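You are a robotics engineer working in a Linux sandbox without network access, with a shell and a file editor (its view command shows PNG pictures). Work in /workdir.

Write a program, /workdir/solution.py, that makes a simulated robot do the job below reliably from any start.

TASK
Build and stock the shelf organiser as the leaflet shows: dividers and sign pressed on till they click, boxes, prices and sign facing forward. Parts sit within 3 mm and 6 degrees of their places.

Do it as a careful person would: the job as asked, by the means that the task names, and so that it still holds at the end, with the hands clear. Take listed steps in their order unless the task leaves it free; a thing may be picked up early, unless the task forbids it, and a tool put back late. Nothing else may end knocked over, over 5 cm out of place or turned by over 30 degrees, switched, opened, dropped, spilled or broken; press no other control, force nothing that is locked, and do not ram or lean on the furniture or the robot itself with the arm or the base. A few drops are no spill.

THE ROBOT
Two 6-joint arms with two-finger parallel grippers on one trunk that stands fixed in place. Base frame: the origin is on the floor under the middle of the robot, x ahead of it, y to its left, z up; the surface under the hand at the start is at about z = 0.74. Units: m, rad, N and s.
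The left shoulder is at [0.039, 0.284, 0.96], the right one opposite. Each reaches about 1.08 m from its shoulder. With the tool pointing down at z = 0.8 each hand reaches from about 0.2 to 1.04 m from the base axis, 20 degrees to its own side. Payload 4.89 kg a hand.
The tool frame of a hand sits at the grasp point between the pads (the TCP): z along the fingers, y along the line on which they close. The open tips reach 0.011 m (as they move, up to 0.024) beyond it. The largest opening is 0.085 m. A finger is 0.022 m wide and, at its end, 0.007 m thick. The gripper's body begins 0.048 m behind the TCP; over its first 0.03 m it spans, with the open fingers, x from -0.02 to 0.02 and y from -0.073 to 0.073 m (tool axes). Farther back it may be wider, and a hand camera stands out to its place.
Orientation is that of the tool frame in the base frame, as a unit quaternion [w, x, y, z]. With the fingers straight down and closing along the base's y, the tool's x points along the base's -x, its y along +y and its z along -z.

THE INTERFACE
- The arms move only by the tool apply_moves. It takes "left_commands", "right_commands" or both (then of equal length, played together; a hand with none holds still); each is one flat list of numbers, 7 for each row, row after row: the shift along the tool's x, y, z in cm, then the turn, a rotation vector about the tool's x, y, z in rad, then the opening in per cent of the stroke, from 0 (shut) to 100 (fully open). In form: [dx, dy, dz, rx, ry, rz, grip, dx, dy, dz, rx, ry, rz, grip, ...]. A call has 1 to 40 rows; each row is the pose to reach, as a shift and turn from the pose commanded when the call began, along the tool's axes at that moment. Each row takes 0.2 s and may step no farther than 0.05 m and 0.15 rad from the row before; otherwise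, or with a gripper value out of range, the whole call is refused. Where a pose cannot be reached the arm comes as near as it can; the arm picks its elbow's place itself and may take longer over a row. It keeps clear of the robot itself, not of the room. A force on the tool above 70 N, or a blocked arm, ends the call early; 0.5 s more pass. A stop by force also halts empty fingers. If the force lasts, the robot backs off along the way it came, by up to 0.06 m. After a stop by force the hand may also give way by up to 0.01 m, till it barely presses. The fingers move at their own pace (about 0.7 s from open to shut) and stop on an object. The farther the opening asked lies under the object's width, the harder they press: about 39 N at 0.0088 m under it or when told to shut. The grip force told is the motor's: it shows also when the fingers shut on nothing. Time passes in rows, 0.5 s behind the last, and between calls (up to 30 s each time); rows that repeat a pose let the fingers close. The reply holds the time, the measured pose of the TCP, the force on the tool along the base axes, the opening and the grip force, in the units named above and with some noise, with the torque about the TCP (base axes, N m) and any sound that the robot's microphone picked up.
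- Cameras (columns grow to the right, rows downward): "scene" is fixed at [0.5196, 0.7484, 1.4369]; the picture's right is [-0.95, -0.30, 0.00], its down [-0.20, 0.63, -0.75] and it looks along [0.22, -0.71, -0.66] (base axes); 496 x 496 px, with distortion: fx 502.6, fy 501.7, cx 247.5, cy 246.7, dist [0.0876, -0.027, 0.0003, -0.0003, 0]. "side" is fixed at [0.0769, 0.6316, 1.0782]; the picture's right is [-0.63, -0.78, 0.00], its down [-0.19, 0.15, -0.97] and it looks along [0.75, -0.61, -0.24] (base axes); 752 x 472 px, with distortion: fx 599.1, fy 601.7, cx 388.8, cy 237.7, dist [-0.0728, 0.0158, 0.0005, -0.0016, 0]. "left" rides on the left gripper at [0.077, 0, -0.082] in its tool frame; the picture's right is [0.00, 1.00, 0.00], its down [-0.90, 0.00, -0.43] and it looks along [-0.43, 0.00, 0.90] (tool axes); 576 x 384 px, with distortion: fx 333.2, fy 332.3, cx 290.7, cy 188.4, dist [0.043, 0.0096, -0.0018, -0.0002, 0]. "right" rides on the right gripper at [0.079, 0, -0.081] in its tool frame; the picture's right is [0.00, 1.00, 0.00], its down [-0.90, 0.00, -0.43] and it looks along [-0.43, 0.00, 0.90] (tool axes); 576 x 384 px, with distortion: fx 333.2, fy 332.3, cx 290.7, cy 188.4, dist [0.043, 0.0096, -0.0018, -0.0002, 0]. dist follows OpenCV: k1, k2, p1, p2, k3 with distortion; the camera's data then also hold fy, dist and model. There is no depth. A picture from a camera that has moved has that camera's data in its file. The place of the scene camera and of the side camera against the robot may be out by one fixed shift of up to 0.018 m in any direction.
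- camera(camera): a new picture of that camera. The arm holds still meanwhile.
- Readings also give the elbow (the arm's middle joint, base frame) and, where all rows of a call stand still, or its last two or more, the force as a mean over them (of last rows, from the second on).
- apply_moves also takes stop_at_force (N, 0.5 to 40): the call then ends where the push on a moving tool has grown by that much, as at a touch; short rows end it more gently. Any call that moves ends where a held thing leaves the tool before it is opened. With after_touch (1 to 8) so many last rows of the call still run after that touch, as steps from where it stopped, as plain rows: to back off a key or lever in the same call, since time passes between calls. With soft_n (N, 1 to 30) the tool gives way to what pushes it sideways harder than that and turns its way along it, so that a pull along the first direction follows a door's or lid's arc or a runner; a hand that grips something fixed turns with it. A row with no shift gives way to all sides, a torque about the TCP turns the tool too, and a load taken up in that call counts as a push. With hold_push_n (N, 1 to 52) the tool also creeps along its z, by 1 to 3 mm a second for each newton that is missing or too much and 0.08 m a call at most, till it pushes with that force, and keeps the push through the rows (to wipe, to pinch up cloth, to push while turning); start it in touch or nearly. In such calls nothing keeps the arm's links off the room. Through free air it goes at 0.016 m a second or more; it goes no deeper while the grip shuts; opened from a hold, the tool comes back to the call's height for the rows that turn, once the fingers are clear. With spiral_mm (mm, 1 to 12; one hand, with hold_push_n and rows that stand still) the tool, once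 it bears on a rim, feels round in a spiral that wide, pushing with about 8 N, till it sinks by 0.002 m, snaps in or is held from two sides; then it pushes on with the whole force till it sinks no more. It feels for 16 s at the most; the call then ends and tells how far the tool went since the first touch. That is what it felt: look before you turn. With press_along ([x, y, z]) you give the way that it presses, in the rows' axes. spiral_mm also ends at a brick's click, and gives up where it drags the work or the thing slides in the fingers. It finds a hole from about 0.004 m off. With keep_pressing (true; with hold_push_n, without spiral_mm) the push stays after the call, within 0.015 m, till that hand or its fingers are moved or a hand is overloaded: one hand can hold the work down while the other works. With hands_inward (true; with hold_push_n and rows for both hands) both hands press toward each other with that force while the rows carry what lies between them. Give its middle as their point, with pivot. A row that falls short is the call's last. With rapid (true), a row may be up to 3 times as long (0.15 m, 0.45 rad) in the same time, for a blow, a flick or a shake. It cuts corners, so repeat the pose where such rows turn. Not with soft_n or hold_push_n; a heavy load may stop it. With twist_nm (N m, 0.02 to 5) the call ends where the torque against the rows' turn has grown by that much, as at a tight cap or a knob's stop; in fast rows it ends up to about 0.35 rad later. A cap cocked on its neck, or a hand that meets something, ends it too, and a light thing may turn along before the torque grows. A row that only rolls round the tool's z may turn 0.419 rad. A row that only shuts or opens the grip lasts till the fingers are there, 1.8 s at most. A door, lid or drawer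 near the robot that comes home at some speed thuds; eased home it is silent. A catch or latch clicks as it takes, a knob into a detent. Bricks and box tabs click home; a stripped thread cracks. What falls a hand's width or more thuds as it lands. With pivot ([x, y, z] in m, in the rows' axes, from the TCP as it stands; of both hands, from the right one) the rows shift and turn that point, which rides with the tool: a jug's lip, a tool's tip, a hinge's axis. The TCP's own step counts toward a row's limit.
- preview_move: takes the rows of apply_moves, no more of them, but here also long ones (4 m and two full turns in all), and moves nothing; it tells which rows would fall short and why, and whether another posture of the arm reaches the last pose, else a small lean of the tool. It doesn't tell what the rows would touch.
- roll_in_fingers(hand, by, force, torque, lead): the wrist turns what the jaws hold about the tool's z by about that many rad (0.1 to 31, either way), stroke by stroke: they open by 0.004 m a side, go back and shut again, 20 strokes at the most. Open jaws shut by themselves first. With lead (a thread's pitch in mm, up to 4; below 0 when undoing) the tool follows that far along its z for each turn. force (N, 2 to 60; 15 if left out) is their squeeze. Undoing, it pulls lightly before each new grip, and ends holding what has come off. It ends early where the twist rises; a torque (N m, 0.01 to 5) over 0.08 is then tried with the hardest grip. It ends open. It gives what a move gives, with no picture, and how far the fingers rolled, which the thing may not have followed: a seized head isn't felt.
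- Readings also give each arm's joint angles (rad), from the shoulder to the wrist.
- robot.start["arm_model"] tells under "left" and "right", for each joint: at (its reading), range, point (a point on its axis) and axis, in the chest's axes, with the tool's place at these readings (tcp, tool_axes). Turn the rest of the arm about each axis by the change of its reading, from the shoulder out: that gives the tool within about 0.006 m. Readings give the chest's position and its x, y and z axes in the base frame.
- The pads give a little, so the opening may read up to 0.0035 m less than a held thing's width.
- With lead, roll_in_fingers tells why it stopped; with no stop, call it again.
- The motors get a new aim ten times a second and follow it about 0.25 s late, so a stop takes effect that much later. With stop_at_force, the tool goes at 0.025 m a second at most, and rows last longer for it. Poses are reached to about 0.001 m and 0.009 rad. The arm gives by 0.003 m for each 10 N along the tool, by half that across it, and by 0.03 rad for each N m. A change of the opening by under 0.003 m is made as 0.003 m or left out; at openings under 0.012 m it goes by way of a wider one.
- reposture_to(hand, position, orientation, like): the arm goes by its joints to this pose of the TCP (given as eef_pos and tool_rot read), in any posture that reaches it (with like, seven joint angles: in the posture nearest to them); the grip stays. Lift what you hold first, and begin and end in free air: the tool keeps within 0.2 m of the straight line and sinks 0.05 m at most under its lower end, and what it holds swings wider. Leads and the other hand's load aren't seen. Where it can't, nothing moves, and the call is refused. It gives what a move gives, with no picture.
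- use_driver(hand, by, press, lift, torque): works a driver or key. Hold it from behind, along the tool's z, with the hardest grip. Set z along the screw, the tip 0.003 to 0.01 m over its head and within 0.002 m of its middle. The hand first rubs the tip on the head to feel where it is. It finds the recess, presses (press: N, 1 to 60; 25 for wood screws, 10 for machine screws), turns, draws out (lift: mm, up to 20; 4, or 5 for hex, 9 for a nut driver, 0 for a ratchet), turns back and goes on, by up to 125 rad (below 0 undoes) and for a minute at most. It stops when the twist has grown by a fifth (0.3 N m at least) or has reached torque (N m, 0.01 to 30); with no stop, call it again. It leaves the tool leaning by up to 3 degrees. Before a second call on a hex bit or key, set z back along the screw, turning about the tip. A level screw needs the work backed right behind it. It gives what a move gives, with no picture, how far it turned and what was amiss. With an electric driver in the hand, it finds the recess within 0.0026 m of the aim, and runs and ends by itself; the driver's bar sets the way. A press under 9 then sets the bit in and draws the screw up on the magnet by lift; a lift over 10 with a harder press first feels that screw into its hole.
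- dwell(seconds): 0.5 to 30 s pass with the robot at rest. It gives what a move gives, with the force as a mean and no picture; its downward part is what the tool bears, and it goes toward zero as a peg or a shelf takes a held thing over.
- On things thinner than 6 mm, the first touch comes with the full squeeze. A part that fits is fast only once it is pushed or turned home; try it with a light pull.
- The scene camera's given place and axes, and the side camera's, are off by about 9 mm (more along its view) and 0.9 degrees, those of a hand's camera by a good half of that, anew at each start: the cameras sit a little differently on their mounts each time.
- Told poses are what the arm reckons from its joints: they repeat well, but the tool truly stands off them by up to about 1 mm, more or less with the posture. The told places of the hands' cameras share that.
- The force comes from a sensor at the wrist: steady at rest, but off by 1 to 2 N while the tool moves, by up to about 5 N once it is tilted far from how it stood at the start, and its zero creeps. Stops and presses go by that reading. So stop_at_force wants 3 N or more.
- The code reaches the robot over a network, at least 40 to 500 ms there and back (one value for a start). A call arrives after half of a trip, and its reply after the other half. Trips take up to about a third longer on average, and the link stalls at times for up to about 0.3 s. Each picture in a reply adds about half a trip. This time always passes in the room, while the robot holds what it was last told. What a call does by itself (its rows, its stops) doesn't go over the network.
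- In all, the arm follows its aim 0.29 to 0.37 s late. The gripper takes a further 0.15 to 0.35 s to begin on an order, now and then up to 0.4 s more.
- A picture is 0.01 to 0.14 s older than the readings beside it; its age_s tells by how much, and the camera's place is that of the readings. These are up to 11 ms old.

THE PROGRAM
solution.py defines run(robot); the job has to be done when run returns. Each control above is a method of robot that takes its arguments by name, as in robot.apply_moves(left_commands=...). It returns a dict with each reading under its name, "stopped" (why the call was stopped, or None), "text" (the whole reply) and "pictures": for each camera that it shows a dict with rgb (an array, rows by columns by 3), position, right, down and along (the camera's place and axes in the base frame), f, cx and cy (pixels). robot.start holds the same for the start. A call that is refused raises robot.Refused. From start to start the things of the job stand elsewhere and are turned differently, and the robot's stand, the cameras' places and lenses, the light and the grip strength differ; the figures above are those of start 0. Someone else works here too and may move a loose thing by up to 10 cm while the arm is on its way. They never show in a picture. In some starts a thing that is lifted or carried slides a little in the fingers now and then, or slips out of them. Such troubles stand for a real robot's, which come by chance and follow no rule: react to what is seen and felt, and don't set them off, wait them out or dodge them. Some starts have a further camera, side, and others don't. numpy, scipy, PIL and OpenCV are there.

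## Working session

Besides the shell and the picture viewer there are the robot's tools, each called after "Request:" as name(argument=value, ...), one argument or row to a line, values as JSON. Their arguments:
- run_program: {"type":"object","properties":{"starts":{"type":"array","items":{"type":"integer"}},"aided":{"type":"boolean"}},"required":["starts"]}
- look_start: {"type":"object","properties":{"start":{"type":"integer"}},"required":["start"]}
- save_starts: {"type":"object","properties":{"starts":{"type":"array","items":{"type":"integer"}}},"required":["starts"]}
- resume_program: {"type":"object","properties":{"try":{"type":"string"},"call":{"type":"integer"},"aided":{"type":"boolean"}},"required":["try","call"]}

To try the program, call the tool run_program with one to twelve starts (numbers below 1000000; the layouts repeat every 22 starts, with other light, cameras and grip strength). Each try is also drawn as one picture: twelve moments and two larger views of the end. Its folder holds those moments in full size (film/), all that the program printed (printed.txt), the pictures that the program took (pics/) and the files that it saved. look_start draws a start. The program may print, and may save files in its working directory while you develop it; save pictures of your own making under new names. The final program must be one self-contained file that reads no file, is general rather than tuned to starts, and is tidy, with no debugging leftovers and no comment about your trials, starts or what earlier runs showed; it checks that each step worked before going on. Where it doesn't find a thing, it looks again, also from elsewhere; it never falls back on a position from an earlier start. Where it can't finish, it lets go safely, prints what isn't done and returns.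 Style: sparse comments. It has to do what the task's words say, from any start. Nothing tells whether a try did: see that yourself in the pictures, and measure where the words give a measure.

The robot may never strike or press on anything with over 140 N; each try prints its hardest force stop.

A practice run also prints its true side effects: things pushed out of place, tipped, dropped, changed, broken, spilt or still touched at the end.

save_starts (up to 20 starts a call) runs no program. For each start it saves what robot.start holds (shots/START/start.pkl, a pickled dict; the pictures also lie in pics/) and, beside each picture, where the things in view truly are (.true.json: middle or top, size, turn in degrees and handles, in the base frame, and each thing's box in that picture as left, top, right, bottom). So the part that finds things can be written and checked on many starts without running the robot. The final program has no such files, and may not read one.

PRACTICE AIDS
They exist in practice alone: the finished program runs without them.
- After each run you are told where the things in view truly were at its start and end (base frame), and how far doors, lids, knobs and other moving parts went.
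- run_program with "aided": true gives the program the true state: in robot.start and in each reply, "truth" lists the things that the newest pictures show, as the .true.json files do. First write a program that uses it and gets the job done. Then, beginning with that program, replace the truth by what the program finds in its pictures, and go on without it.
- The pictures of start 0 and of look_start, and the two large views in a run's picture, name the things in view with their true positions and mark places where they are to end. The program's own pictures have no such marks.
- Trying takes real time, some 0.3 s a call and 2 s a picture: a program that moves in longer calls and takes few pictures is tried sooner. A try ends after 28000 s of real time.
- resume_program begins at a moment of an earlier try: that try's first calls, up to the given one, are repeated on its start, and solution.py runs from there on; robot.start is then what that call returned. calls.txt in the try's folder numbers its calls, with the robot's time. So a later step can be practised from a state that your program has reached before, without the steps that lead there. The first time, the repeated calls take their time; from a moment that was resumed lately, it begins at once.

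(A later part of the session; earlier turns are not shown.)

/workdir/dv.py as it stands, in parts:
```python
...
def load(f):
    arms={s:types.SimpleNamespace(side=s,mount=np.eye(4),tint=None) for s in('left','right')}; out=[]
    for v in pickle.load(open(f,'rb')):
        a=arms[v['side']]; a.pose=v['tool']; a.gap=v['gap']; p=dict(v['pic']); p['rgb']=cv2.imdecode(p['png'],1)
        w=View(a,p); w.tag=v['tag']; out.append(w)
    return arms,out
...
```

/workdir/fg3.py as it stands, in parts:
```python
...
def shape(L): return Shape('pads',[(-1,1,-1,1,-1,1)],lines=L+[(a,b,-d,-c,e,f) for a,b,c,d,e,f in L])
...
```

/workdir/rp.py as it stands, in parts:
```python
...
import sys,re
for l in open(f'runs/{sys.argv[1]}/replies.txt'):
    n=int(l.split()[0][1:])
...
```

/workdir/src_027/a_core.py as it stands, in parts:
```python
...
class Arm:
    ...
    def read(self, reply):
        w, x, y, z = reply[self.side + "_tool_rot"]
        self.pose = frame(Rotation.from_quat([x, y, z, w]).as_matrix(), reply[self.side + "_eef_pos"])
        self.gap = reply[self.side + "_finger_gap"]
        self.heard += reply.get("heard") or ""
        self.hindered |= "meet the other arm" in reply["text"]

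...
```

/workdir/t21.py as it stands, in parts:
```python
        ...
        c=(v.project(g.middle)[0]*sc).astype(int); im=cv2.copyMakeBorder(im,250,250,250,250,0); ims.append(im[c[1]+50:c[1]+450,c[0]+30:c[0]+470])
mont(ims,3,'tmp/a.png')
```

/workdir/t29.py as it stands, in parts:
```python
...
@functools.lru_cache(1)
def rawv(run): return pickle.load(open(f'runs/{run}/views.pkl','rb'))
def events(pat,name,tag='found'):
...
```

Request:
run_program(
  starts=[40,41,42,43,44,45,46,47],
)

```text
start 40: the program ran to its end; ended at 1688 s after 786 calls; force stops 0; side effects: none; picture: runs/027_start40/film.png
truly, at the start (base frame, m): shelf organiser base middle [0.848, 0.052, 0.75], turned -91.0 degrees; clear front stop middle [0.661, 0.369, 0.776], turned -80.0 degrees; clear front stop middle [0.705, 0.377, 0.776], turned -80.0 degrees; clear front stop middle [0.749, 0.385, 0.776], turned -80.0 degrees; grey back stop middle [0.681, 0.267, 0.786], turned -80.0 degrees; grey back stop middle [0.725, 0.275, 0.786], turned -80.0 degrees; grey back stop middle [0.769, 0.283, 0.786], turned -80.0 degrees; pink rose mask box middle [0.828, -0.325, 0.8], turned -143.0 degrees; pink rose mask box middle [0.783, -0.494, 0.8], turned 126.0 degrees; pink price clip middle [0.665, -0.125, 0.758], turned -97.0 degrees; teal sea spray box middle [0.876, -0.435, 0.8], turned 80.0 degrees; teal sea spray box middle [0.659, 0.126, 0.8], turned -146.0 degrees; teal price clip middle [0.688, -0.013, 0.758], turned 122.0 degrees; orange ginger tonic box middle [0.682, -0.279, 0.8], turned 114.0 degrees; orange ginger tonic box middle [1.005, -0.046, 0.8], turned -73.0 degrees; orange price clip middle [0.817, -0.243, 0.758], turned 68.0 degrees
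truly, at the end (base frame, m): shelf organiser base middle [0.829, 0.065, 0.75], turned -91.0 degrees; clear front stop middle [0.755, 0.067, 0.784], turned -91.0 degrees; clear front stop middle [0.758, 0.151, 0.784], turned 89.0 degrees; clear front stop middle [0.753, -0.019, 0.784], turned -91.0 degrees; grey back stop middle [0.865, -0.021, 0.794], turned -91.0 degrees; grey back stop middle [0.867, 0.065, 0.794], turned -91.0 degrees; grey back stop middle [0.869, 0.149, 0.794], turned -92.0 degrees; pink rose mask box middle [0.841, 0.151, 0.812], turned -91.0 degrees; pink rose mask box middle [0.791, 0.152, 0.812], turned -91.0 degrees; pink price clip middle [0.757, 0.151, 0.808], turned -91.0 degrees; teal sea spray box middle [0.789, 0.066, 0.812], turned -91.0 degrees; teal sea spray box middle [0.838, 0.066, 0.812], turned -91.0 degrees; teal price clip middle [0.755, 0.067, 0.808], turned -91.0 degrees; orange ginger tonic box middle [0.787, -0.018, 0.812], turned -91.0 degrees; orange ginger tonic box middle [0.836, -0.019, 0.812], turned -92.0 degrees; orange price clip middle [0.753, -0.018, 0.808], turned -91.0 degrees
The organiser is built and stocked.
cpu 70 calls 786 views 159 t 1688.0

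start 41: the program ran to its end; ended at 1624 s after 808 calls; force stops 0; side effects: none; picture: runs/027_start41/film.png
truly, at the start (base frame, m): shelf organiser base middle [0.851, -0.05, 0.75], turned -91.0 degrees; clear front stop middle [0.668, 0.272, 0.776], turned -92.0 degrees; clear front stop middle [0.713, 0.27, 0.776], turned -92.0 degrees; clear front stop middle [0.758, 0.268, 0.776], turned -92.0 degrees; grey back stop middle [0.666, 0.168, 0.786], turned -92.0 degrees; grey back stop middle [0.711, 0.166, 0.786], turned -92.0 degrees; grey back stop middle [0.756, 0.164, 0.786], turned -92.0 degrees; pink rose mask box middle [0.763, -0.357, 0.8], turned -34.0 degrees; pink rose mask box middle [0.688, -0.154, 0.8], turned 140.0 degrees; pink price clip middle [0.785, -0.62, 0.758], turned 31.0 degrees; teal sea spray box middle [0.853, -0.505, 0.8], turned -72.0 degrees; teal sea spray box middle [0.663, -0.022, 0.8], turned 174.0 degrees; teal price clip middle [0.757, -0.473, 0.758], turned 102.0 degrees; orange ginger tonic box middle [0.674, -0.399, 0.8], turned -88.0 degrees; orange ginger tonic box middle [1.056, -0.365, 0.8], turned -93.0 degrees; orange price clip middle [0.766, -0.226, 0.758], turned -4.0 degrees
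truly, at the end (base frame, m): shelf organiser base middle [0.833, -0.063, 0.75], turned -90.0 degrees; clear front stop middle [0.759, -0.147, 0.784], turned -90.0 degrees; clear front stop middle [0.76, -0.063, 0.784], turned 90.0 degrees; clear front stop middle [0.76, 0.022, 0.784], turned 90.0 degrees; grey back stop middle [0.871, -0.148, 0.794], turned -90.0 degrees; grey back stop middle [0.872, -0.064, 0.794], turned -90.0 degrees; grey back stop middle [0.872, 0.022, 0.794], turned -90.0 degrees; pink rose mask box middle [0.793, 0.023, 0.812], turned -91.0 degrees; pink rose mask box middle [0.843, 0.021, 0.812], turned -91.0 degrees; pink price clip middle [0.76, 0.023, 0.808], turned -90.0 degrees; teal sea spray box middle [0.793, -0.062, 0.812], turned -90.0 degrees; teal sea spray box middle [0.843, -0.063, 0.812], turned -91.0 degrees; teal price clip middle [0.76, -0.063, 0.808], turned -90.0 degrees; orange ginger tonic box middle [0.841, -0.148, 0.812], turned -90.0 degrees; orange ginger tonic box middle [0.793, -0.147, 0.812], turned -91.0 degrees; orange price clip middle [0.76, -0.147, 0.808], turned -91.0 degrees
The organiser is built and stocked.
cpu 64 calls 808 views 164 t 1623.9

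start 42: the program ran to its end; ended at 1733 s after 791 calls; force stops 0; side effects: none; picture: runs/027_start42/film.png
truly, at the start (base frame, m): shelf organiser base middle [0.866, 0.087, 0.75], turned 167.0 degrees; clear front stop middle [0.647, 0.426, 0.776], turned -95.0 degrees; clear front stop middle [0.692, 0.421, 0.776], turned -95.0 degrees; clear front stop middle [0.737, 0.417, 0.776], turned -95.0 degrees; grey back stop middle [0.64, 0.322, 0.786], turned -95.0 degrees; grey back stop middle [0.685, 0.318, 0.786], turned -95.0 degrees; grey back stop middle [0.73, 0.314, 0.786], turned -95.0 degrees; pink rose mask box middle [0.68, -0.126, 0.8], turned -18.0 degrees; pink rose mask box middle [0.9, -0.095, 0.8], turned 179.0 degrees; pink price clip middle [0.742, -0.303, 0.758], turned -42.0 degrees; teal sea spray box middle [0.883, -0.248, 0.8], turned 162.0 degrees; teal sea spray box middle [0.792, -0.208, 0.8], turned 83.0 degrees; teal price clip middle [0.768, -0.07, 0.758], turned -12.0 degrees; orange ginger tonic box middle [0.918, -0.47, 0.8], turned 25.0 degrees; orange ginger tonic box middle [1.022, -0.199, 0.8], turned -72.0 degrees; orange price clip middle [0.761, -0.398, 0.758], turned -81.0 degrees
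truly, at the end (base frame, m): shelf organiser base middle [0.771, 0.127, 0.75], turned 162.0 degrees; clear front stop middle [0.714, 0.224, 0.784], turned 162.0 degrees; clear front stop middle [0.795, 0.197, 0.784], turned 162.0 degrees; clear front stop middle [0.876, 0.17, 0.784], turned 162.0 degrees; grey back stop middle [0.679, 0.117, 0.794], turned 162.0 degrees; grey back stop middle [0.76, 0.09, 0.794], turned 162.0 degrees; grey back stop middle [0.841, 0.064, 0.794], turned 162.0 degrees; pink rose mask box middle [0.864, 0.139, 0.812], turned 161.0 degrees; pink rose mask box middle [0.849, 0.091, 0.812], turned 162.0 degrees; pink price clip middle [0.875, 0.17, 0.808], turned 162.0 degrees; teal sea spray box middle [0.783, 0.166, 0.812], turned 162.0 degrees; teal sea spray box middle [0.769, 0.119, 0.812], turned 162.0 degrees; teal price clip middle [0.794, 0.197, 0.808], turned 162.0 degrees; orange ginger tonic box middle [0.688, 0.145, 0.812], turned 162.0 degrees; orange ginger tonic box middle [0.704, 0.191, 0.812], turned 161.0 degrees; orange price clip middle [0.714, 0.224, 0.808], turned 162.0 degrees
The organiser is built and stocked.
cpu 91 calls 791 views 164 t 1733.0

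start 43: the program ran to its end; ended at 1801 s after 914 calls; force stops 0; side effects: none; picture: runs/027_start43/film.png
truly, at the start (base frame, m): shelf organiser base middle [0.87, -0.009, 0.75], turned -91.0 degrees; clear front stop middle [0.664, 0.376, 0.776], turned -89.0 degrees; clear front stop middle [0.709, 0.377, 0.776], turned -89.0 degrees; clear front stop middle [0.754, 0.378, 0.776], turned -89.0 degrees; grey back stop middle [0.669, 0.272, 0.786], turned -89.0 degrees; grey back stop middle [0.714, 0.273, 0.786], turned -89.0 degrees; grey back stop middle [0.759, 0.274, 0.786], turned -89.0 degrees; pink rose mask box middle [0.732, -0.429, 0.8], turned -169.0 degrees; pink rose mask box middle [0.849, -0.495, 0.8], turned 53.0 degrees; pink price clip middle [0.71, -0.228, 0.758], turned 175.0 degrees; teal sea spray box middle [1.059, -0.277, 0.8], turned -41.0 degrees; teal sea spray box middle [0.685, 0.017, 0.8], turned -143.0 degrees; teal price clip middle [0.691, -0.078, 0.758], turned 158.0 degrees; orange ginger tonic box middle [0.652, -0.378, 0.8], turned 112.0 degrees; orange ginger tonic box middle [1.056, -0.133, 0.8], turned 158.0 degrees; orange price clip middle [0.716, -0.164, 0.758], turned 56.0 degrees
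truly, at the end (base frame, m): shelf organiser base middle [0.831, 0.021, 0.75], turned -91.0 degrees; clear front stop middle [0.756, -0.063, 0.784], turned 89.0 degrees; clear front stop middle [0.757, 0.022, 0.784], turned 89.0 degrees; clear front stop middle [0.758, 0.106, 0.784], turned 89.0 degrees; grey back stop middle [0.868, -0.064, 0.794], turned -91.0 degrees; grey back stop middle [0.869, 0.02, 0.794], turned -91.0 degrees; grey back stop middle [0.87, 0.105, 0.794], turned -91.0 degrees; pink rose mask box middle [0.84, 0.106, 0.812], turned -91.0 degrees; pink rose mask box middle [0.792, 0.106, 0.812], turned -91.0 degrees; pink price clip middle [0.758, 0.105, 0.808], turned -91.0 degrees; teal sea spray box middle [0.791, 0.022, 0.812], turned -91.0 degrees; teal sea spray box middle [0.841, 0.02, 0.812], turned -90.0 degrees; teal price clip middle [0.758, 0.021, 0.808], turned -90.0 degrees; orange ginger tonic box middle [0.789, -0.063, 0.812], turned -90.0 degrees; orange ginger tonic box middle [0.839, -0.064, 0.812], turned -90.0 degrees; orange price clip middle [0.756, -0.064, 0.808], turned -90.0 degrees
the pink price clip is not in its place; trying again
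The organiser is built and stocked.
cpu 73 calls 914 views 183 t 1801.0

start 44: the program ran to its end; ended at 1947 s after 923 calls; force stops 0; side effects: none; picture: runs/027_start44/film.png
truly, at the start (base frame, m): shelf organiser base middle [0.876, -0.032, 0.75], turned 95.0 degrees; clear front stop middle [0.656, 0.287, 0.776], turned -78.0 degrees; clear front stop middle [0.7, 0.296, 0.776], turned -78.0 degrees; clear front stop middle [0.744, 0.306, 0.776], turned -78.0 degrees; grey back stop middle [0.679, 0.186, 0.786], turned -78.0 degrees; grey back stop middle [0.723, 0.195, 0.786], turned -78.0 degrees; grey back stop middle [0.767, 0.204, 0.786], turned -78.0 degrees; pink rose mask box middle [1.038, -0.03, 0.8], turned 73.0 degrees; pink rose mask box middle [0.89, -0.409, 0.8], turned -115.0 degrees; pink price clip middle [0.805, -0.485, 0.758], turned -157.0 degrees; teal sea spray box middle [0.814, -0.555, 0.8], turned -115.0 degrees; teal sea spray box middle [0.716, -0.449, 0.8], turned -38.0 degrees; teal price clip middle [0.942, -0.23, 0.758], turned 91.0 degrees; orange ginger tonic box middle [0.681, -0.544, 0.8], turned 153.0 degrees; orange ginger tonic box middle [0.776, -0.277, 0.8], turned 161.0 degrees; orange price clip middle [0.681, -0.105, 0.758], turned 64.0 degrees
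truly, at the end (base frame, m): shelf organiser base middle [0.76, -0.042, 0.75], turned 81.0 degrees; clear front stop middle [0.847, 0.029, 0.784], turned 81.0 degrees; clear front stop middle [0.833, -0.055, 0.784], turned -100.0 degrees; clear front stop middle [0.819, -0.138, 0.784], turned -99.0 degrees; grey back stop middle [0.708, -0.121, 0.794], turned -99.0 degrees; grey back stop middle [0.722, -0.036, 0.794], turned -99.0 degrees; grey back stop middle [0.737, 0.048, 0.794], turned -99.0 degrees; pink rose mask box middle [0.736, -0.126, 0.812], turned 81.0 degrees; pink rose mask box middle [0.785, -0.132, 0.812], turned 81.0 degrees; pink price clip middle [0.819, -0.139, 0.808], turned 81.0 degrees; teal sea spray box middle [0.751, -0.041, 0.812], turned 80.0 degrees; teal sea spray box middle [0.799, -0.049, 0.812], turned 80.0 degrees; teal price clip middle [0.833, -0.055, 0.808], turned 80.0 degrees; orange ginger tonic box middle [0.812, 0.035, 0.812], turned 80.0 degrees; orange ginger tonic box middle [0.765, 0.044, 0.812], turned 80.0 degrees; orange price clip middle [0.847, 0.03, 0.808], turned 81.0 degrees
The organiser is built and stocked.
cpu 71 calls 923 views 190 t 1946.5

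start 45: the program ran to its end; ended at 1791 s after 879 calls; force stops 0; side effects: none; picture: runs/027_start45/film.png
truly, at the start (base frame, m): shelf organiser base middle [0.762, 0.111, 0.75], turned -14.0 degrees; clear front stop middle [0.661, 0.452, 0.776], turned -99.0 degrees; clear front stop middle [0.706, 0.445, 0.776], turned -99.0 degrees; clear front stop middle [0.75, 0.438, 0.776], turned -99.0 degrees; grey back stop middle [0.647, 0.349, 0.786], turned -99.0 degrees; grey back stop middle [0.692, 0.342, 0.786], turned -99.0 degrees; grey back stop middle [0.736, 0.335, 0.786], turned -99.0 degrees; pink rose mask box middle [0.972, 0.005, 0.8], turned 104.0 degrees; pink rose mask box middle [0.894, -0.466, 0.8], turned -106.0 degrees; pink price clip middle [0.664, -0.383, 0.758], turned 39.0 degrees; teal sea spray box middle [1.061, -0.167, 0.8], turned -52.0 degrees; teal sea spray box middle [0.786, -0.407, 0.8], turned 10.0 degrees; teal price clip middle [0.732, -0.182, 0.758], turned 170.0 degrees; orange ginger tonic box middle [0.735, -0.256, 0.8], turned -97.0 degrees; orange ginger tonic box middle [0.815, -0.108, 0.8], turned -66.0 degrees; orange price clip middle [0.624, -0.236, 0.758], turned 94.0 degrees
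truly, at the end (base frame, m): shelf organiser base middle [0.762, 0.111, 0.75], turned -14.0 degrees; clear front stop middle [0.662, 0.059, 0.784], turned 166.0 degrees; clear front stop middle [0.745, 0.039, 0.784], turned 166.0 degrees; clear front stop middle [0.828, 0.019, 0.784], turned -14.0 degrees; grey back stop middle [0.854, 0.128, 0.794], turned 166.0 degrees; grey back stop middle [0.689, 0.169, 0.794], turned 166.0 degrees; grey back stop middle [0.772, 0.148, 0.794], turned 166.0 degrees; pink rose mask box middle [0.682, 0.14, 0.812], turned -14.0 degrees; pink rose mask box middle [0.669, 0.093, 0.812], turned -14.0 degrees; pink price clip middle [0.662, 0.059, 0.808], turned -13.0 degrees; teal sea spray box middle [0.753, 0.072, 0.812], turned -14.0 degrees; teal sea spray box middle [0.763, 0.119, 0.812], turned -14.0 degrees; teal price clip middle [0.745, 0.039, 0.808], turned -14.0 degrees; orange ginger tonic box middle [0.834, 0.052, 0.812], turned -13.0 degrees; orange ginger tonic box middle [0.847, 0.101, 0.812], turned -14.0 degrees; orange price clip middle [0.827, 0.02, 0.808], turned -14.0 degrees
the teal box is not in its place; trying again
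The organiser is built and stocked.
cpu 92 calls 879 views 188 t 1791.4

start 46: the program ran to its end; ended at 1716 s after 822 calls; force stops 0; side effects: none; picture: runs/027_start46/film.png
truly, at the start (base frame, m): shelf organiser base middle [0.845, 0.07, 0.75], turned -90.0 degrees; clear front stop middle [0.701, 0.425, 0.776], turned -89.0 degrees; clear front stop middle [0.746, 0.426, 0.776], turned -89.0 degrees; clear front stop middle [0.791, 0.426, 0.776], turned -89.0 degrees; grey back stop middle [0.703, 0.321, 0.786], turned -89.0 degrees; grey back stop middle [0.748, 0.322, 0.786], turned -89.0 degrees; grey back stop middle [0.793, 0.322, 0.786], turned -89.0 degrees; pink rose mask box middle [0.835, -0.246, 0.8], turned 9.0 degrees; pink rose mask box middle [0.728, -0.34, 0.8], turned 112.0 degrees; pink price clip middle [0.741, -0.255, 0.758], turned 8.0 degrees; teal sea spray box middle [0.912, -0.405, 0.8], turned 121.0 degrees; teal sea spray box middle [0.804, -0.389, 0.8], turned 6.0 degrees; teal price clip middle [0.671, 0.131, 0.758], turned 59.0 degrees; orange ginger tonic box middle [0.879, -0.162, 0.8], turned -177.0 degrees; orange ginger tonic box middle [0.657, -0.032, 0.8], turned -133.0 degrees; orange price clip middle [0.725, -0.157, 0.758], turned -4.0 degrees
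truly, at the end (base frame, m): shelf organiser base middle [0.846, 0.07, 0.75], turned -90.0 degrees; clear front stop middle [0.771, -0.015, 0.784], turned 90.0 degrees; clear front stop middle [0.772, 0.071, 0.784], turned 90.0 degrees; clear front stop middle [0.773, 0.155, 0.784], turned 90.0 degrees; grey back stop middle [0.883, -0.016, 0.794], turned -90.0 degrees; grey back stop middle [0.883, 0.07, 0.794], turned 90.0 degrees; grey back stop middle [0.885, 0.155, 0.794], turned 90.0 degrees; pink rose mask box middle [0.856, 0.154, 0.812], turned -91.0 degrees; pink rose mask box middle [0.806, 0.154, 0.812], turned -90.0 degrees; pink price clip middle [0.773, 0.156, 0.808], turned -90.0 degrees; teal sea spray box middle [0.806, 0.069, 0.812], turned -90.0 degrees; teal sea spray box middle [0.855, 0.069, 0.812], turned -90.0 degrees; teal price clip middle [0.772, 0.069, 0.808], turned -91.0 degrees; orange ginger tonic box middle [0.854, -0.016, 0.812], turned -90.0 degrees; orange ginger tonic box middle [0.804, -0.015, 0.812], turned -90.0 degrees; orange price clip middle [0.771, -0.014, 0.808], turned -90.0 degrees
the pink box slipped out of the fingers; trying again
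The organiser is built and stocked.
cpu 85 calls 822 views 169 t 1715.4

start 47: the program ran to its end; ended at 2035 s after 845 calls; force stops 0; side effects: none; picture: runs/027_start47/film.png
truly, at the start (base frame, m): shelf organiser base middle [0.845, 0.1, 0.75], turned -90.0 degrees; clear front stop middle [0.685, 0.436, 0.776], turned -78.0 degrees; clear front stop middle [0.729, 0.445, 0.776], turned -78.0 degrees; clear front stop middle [0.772, 0.455, 0.776], turned -78.0 degrees; grey back stop middle [0.709, 0.335, 0.786], turned -78.0 degrees; grey back stop middle [0.753, 0.344, 0.786], turned -78.0 degrees; grey back stop middle [0.797, 0.354, 0.786], turned -78.0 degrees; pink rose mask box middle [0.784, -0.095, 0.8], turned 91.0 degrees; pink rose mask box middle [0.661, -0.196, 0.8], turned 35.0 degrees; pink price clip middle [1.017, -0.338, 0.758], turned -105.0 degrees; teal sea spray box middle [0.911, -0.223, 0.8], turned 159.0 degrees; teal sea spray box middle [0.756, -0.367, 0.8], turned -38.0 degrees; teal price clip middle [0.659, 0.011, 0.758], turned -93.0 degrees; orange ginger tonic box middle [0.822, -0.23, 0.8], turned 126.0 degrees; orange ginger tonic box middle [0.679, -0.069, 0.8], turned 57.0 degrees; orange price clip middle [0.759, -0.456, 0.758], turned 104.0 degrees
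truly, at the end (base frame, m): shelf organiser base middle [0.845, 0.1, 0.75], turned -90.0 degrees; clear front stop middle [0.771, 0.099, 0.784], turned 90.0 degrees; clear front stop middle [0.771, 0.184, 0.784], turned 90.0 degrees; clear front stop middle [0.772, 0.015, 0.784], turned 90.0 degrees; grey back stop middle [0.884, 0.015, 0.794], turned 90.0 degrees; grey back stop middle [0.883, 0.099, 0.794], turned -90.0 degrees; grey back stop middle [0.883, 0.184, 0.794], turned -90.0 degrees; pink rose mask box middle [0.853, 0.184, 0.812], turned -90.0 degrees; pink rose mask box middle [0.804, 0.185, 0.812], turned -90.0 degrees; pink price clip middle [0.771, 0.184, 0.808], turned -90.0 degrees; teal sea spray box middle [0.853, 0.1, 0.812], turned -90.0 degrees; teal sea spray box middle [0.805, 0.1, 0.812], turned -90.0 degrees; teal price clip middle [0.771, 0.099, 0.808], turned -90.0 degrees; orange ginger tonic box middle [0.805, 0.015, 0.812], turned -90.0 degrees; orange ginger tonic box middle [0.855, 0.015, 0.812], turned -90.0 degrees; orange price clip middle [0.772, 0.015, 0.808], turned -90.0 degrees
the orange box is not in its place; trying again
The organiser is built and stocked.
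cpu 83 calls 845 views 171 t 2034.4
```

```bash
cd /workdir; ls runs/027_start40 runs/027_start40/film; for s in runs/027_*; do echo $s $(grep -v '^\[\|^===\|^cpu\|built and' $s/log.txt | sed 's/; trying again/;/; s/the //g; s/ out of fingers//' | tr '\n' ' ' | cut -c1-330) "|" $(grep -c 'thud' $s/log.txt) $(grep -c pop $s/log.txt); done
```

```text
runs/027_start40:
calls.txt
film
film.png
log.txt
pics
printed.txt
replies.txt
solution.py
state0.pkl
state1.pkl
state10.pkl
state11.pkl
state12.pkl
state13.pkl
state14.pkl
state15.pkl
state16.pkl
state17.pkl
state18.pkl
state19.pkl
state2.pkl
state3.pkl
state4.pkl
state5.pkl
state6.pkl
state7.pkl
state8.pkl
state9.pkl
survey.pkl
views.pkl

runs/027_start40/film:
00_0s.png
01_39s.png
02_93s.png
03_171s.png
04_276s.png
05_385s.png
06_589s.png
07_812s.png
08_1005s.png
09_1179s.png
10_1453s.png
11_1688s.png
runs/027_start40 | 0 0
runs/027_start41 | 0 0
runs/027_start42 | 0 0
runs/027_start43 pink price clip is not in its place; | 0 0
runs/027_start44 | 0 0
runs/027_start45 divider slipped; front stop is not where it was; teal box is not in its place; | 0 0
runs/027_start46 divider slipped; fingers missed divider; pink box slipped; | 0 0
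runs/027_start47 fingers missed divider; orange box is not in its place; | 0 0
```

```bash
cd /workdir && cat > endv.py <<'E'
"""montage of each run's last own picture of the organiser and the film's end views: endv.py glob"""
import sys,glob,cv2,numpy as np
ims=[]
for d in sorted(glob.glob(f'runs/{sys.argv[1]}')):
    im=cv2.imread(d+'/film.png'); h,w=im.shape[:2]
    if not ims: print(im.shape)
    last=cv2.imread(sorted(glob.glob(d+'/film/*.png'))[-1]); last=cv2.resize(last,(480,int(480*last.shape[0]/last.shape[1]))); cv2.putText(last,d[-7:],(4,20),0,.7,(0,255,255),2); ims.append(last)
H=max(i.shape[0] for i in ims); ims=[cv2.copyMakeBorder(i,0,H-i.shape[0],0,0,0) for i in ims]; ims+=[ims[0]*0]*(-len(ims)%4)
cv2.imwrite('tmp/a.png',np.vstack([np.hstack(ims[k:k+4]) for k in range(0,len(ims),4)]))
E
python3 endv.py '027_*'
```

```text
(1000, 1280, 3)
```

View /workdir/runs/027_start44/film.png

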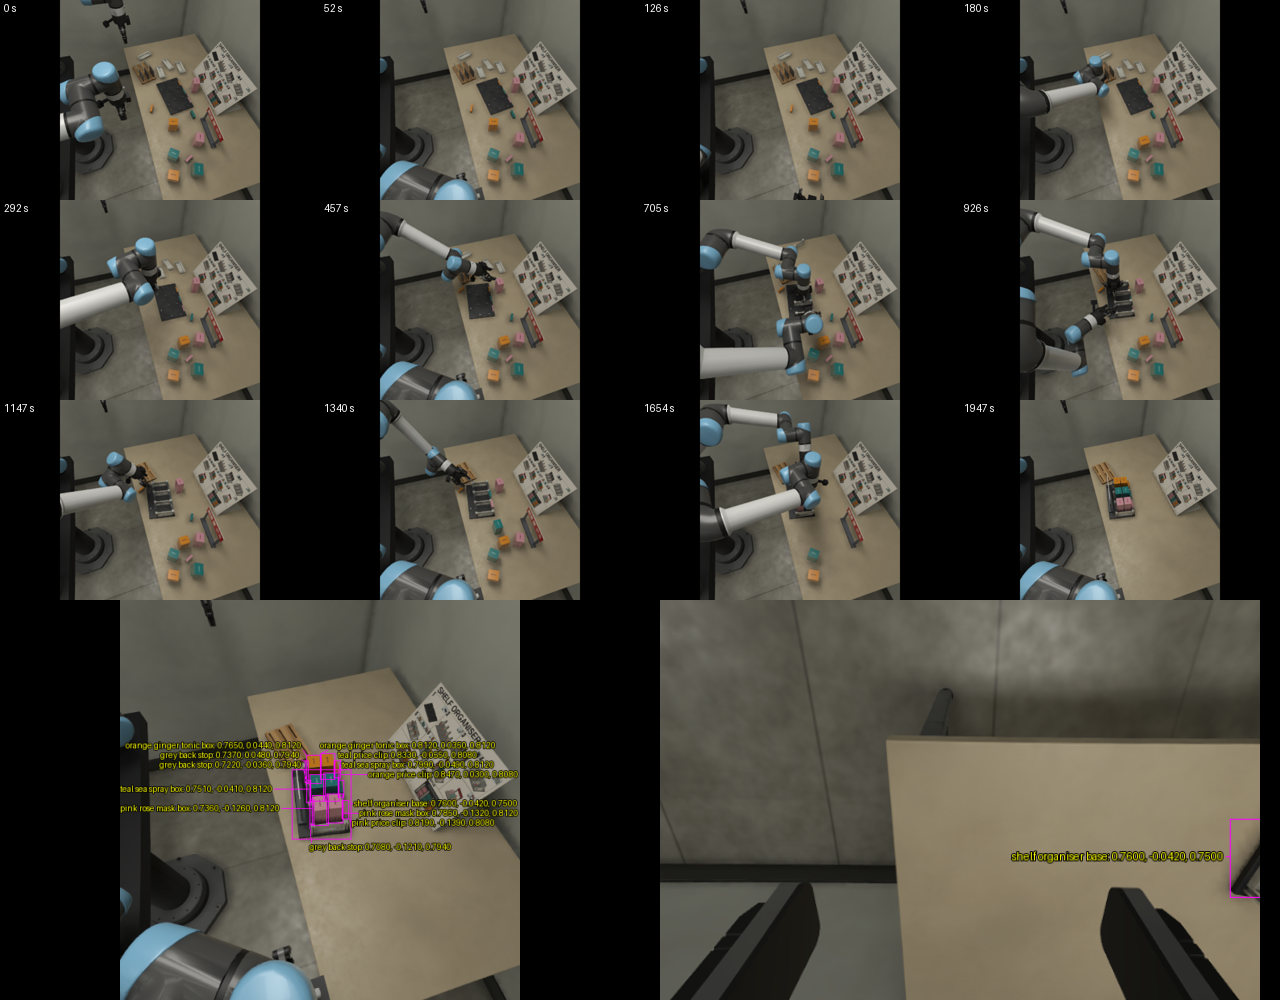

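```bash
cd /workdir && cat > endv.py <<'E'
"""montage of the most frontal of each run's last inspection pictures: endv.py glob"""
import sys,glob,cv2,pickle,numpy as np
ims=[]
for d in sorted(glob.glob(f'runs/{sys.argv[1]}')):
    raw=pickle.load(open(d+'/views.pkl','rb'))[-4:]; B=raw[-1]['state']['parts'][0][2]
    v=max(raw,key=lambda v:np.array(v['pic']['along'])@B[:3,1]); im=cv2.imdecode(v['pic']['png'],1)[...,::-1].copy()
    im=cv2.resize(im,(432,288)); cv2.putText(im,d[-7:],(4,20),0,.7,(0,255,255),2); ims.append(im)
    print(d,'snaps',open(d+'/log.txt').read().count('!! snap'),end='; ')
ims+=[ims[0]*0]*(-len(ims)%4)
cv2.imwrite('tmp/a.png',np.vstack([np.hstack(ims[k:k+4]) for k in range(0,len(ims),4)]))
E
python3 endv.py '027_*'
```

```text
runs/027_start40 snaps 5; runs/027_start41 snaps 5; runs/027_start42 snaps 5; runs/027_start43 snaps 5; runs/027_start44 snaps 5; runs/027_start45 snaps 5; runs/027_start46 snaps 5; runs/027_start47 snaps 5; 
```

View /workdir/tmp/a.png

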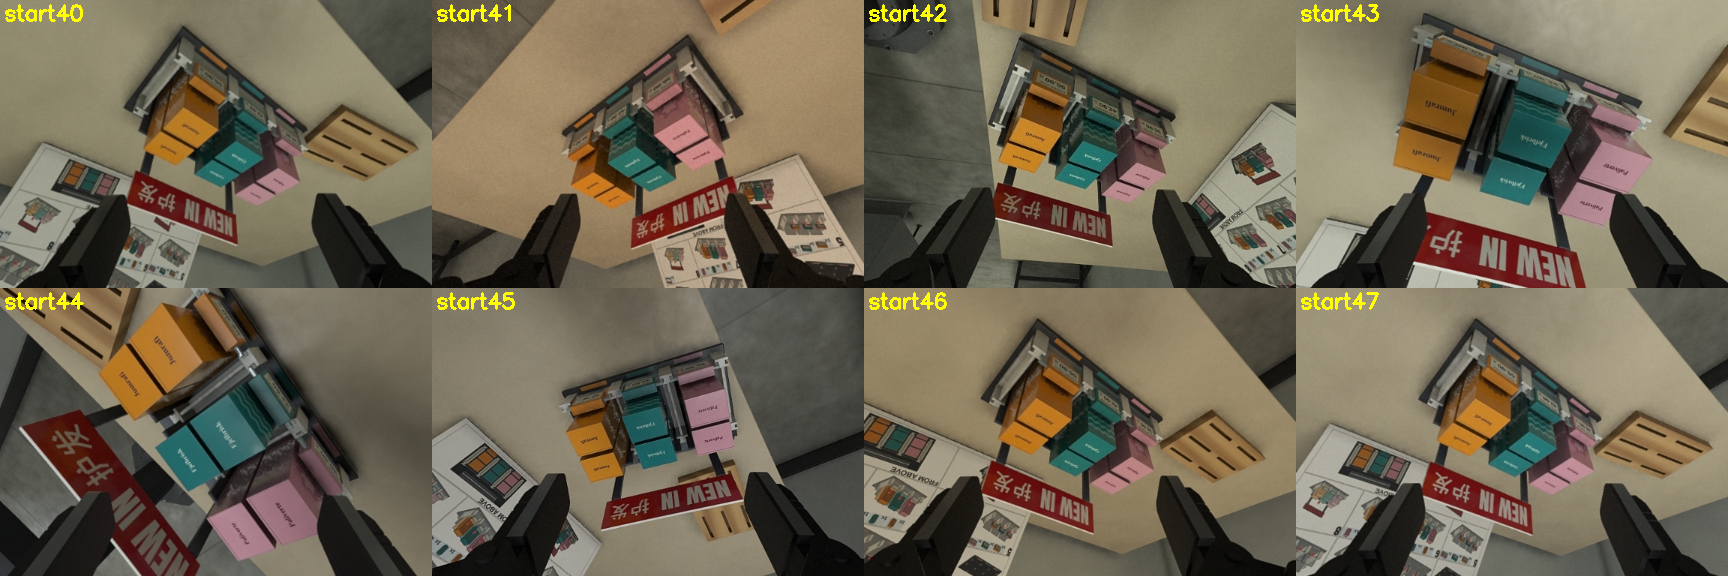

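```bash
cd /workdir && ls && cat build.py && wc -l src/*.py && diff -rq src src_027
```

```text
build.py
cal.py
cal2.py
cal3.py
cal4.py
cal5.py
col.py
crop.py
dv.py
e_.py
ed.py
endv.py
ev.sh
fg.py
fg2.py
fg3.py
geo.py
lay.py
lg.py
lib0.py
m1.py
m2.py
m3.py
m4.py
meas.py
mont.py
pics
rp.py
runs
shots
showv.py
solution.py
src
src_011
src_013
src_016
src_019
src_027
st.py
start0
sv.py
t1.py
t10.py
t11.py
t12.py
t13.py
t14.py
t15.py
t16.py
t17.py
t18.py
t19.py
t2.py
t20.py
t21.py
t22.py
t23.py
t24.py
t25.py
t26.py
t27.py
t28.py
t29.py
t3.py
t30.py
t31.py
t32.py
t4.py
t5.py
t6.py
t7.py
t8.py
t9.py
t_kin.py
tmp
topv.py
"""python3 build.py [final] [stop=N] [resume=runs/X/stateN.pkl] [extra=file]"""
import sys,glob,base64,zlib,pickle,re
opt=dict(a.split('=') if '=' in a else (a,1) for a in sys.argv[1:])
s=''.join(open(f).read() for f in sorted(glob.glob('src/[a-y]_*.py')))
if 'final' in opt:
    s=re.sub(r'(?m)^ *note\(.*\n','',s)
else:
    s+=open('src/z_dev.py').read()
    if 'stop' in opt: s+=f"STOP_AT={opt['stop']}\n"
    if 'drops' in opt: s+=f"DROPS={opt['drops']}\n"
    if 'resume' in opt:
        sts=[]
        for item in opt['resume'].split(','):
            if ':' in item:
                run,k=item.split(':'); vs=pickle.load(open(f'runs/{run}/views.pkl','rb')); st=vs[int(k)]['state']
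                st=dict(st,prepared=True,calls=[int(l.split()[0]) for l in open(f'runs/{run}/calls.txt') if 'camera' in l][int(k)-len(vs)])
            else: st=pickle.load(open(item,'rb'))
            sts.append(st); print(item,'call',st['calls'])
        s+=f"RESUME={base64.b64encode(zlib.compress(pickle.dumps(sts)))!r}\n"
    if 'extra' in opt: s+=open(opt['extra']).read()
compile(s,'solution.py','exec'); open('solution.py','w').write(s)
   237 src/a_core.py
   217 src/b_shapes.py
   549 src/c_vision.py
   275 src/d_plan.py
   332 src/e_scene.py
   554 src/f_job.py
   127 src/z_dev.py
  2291 total
```

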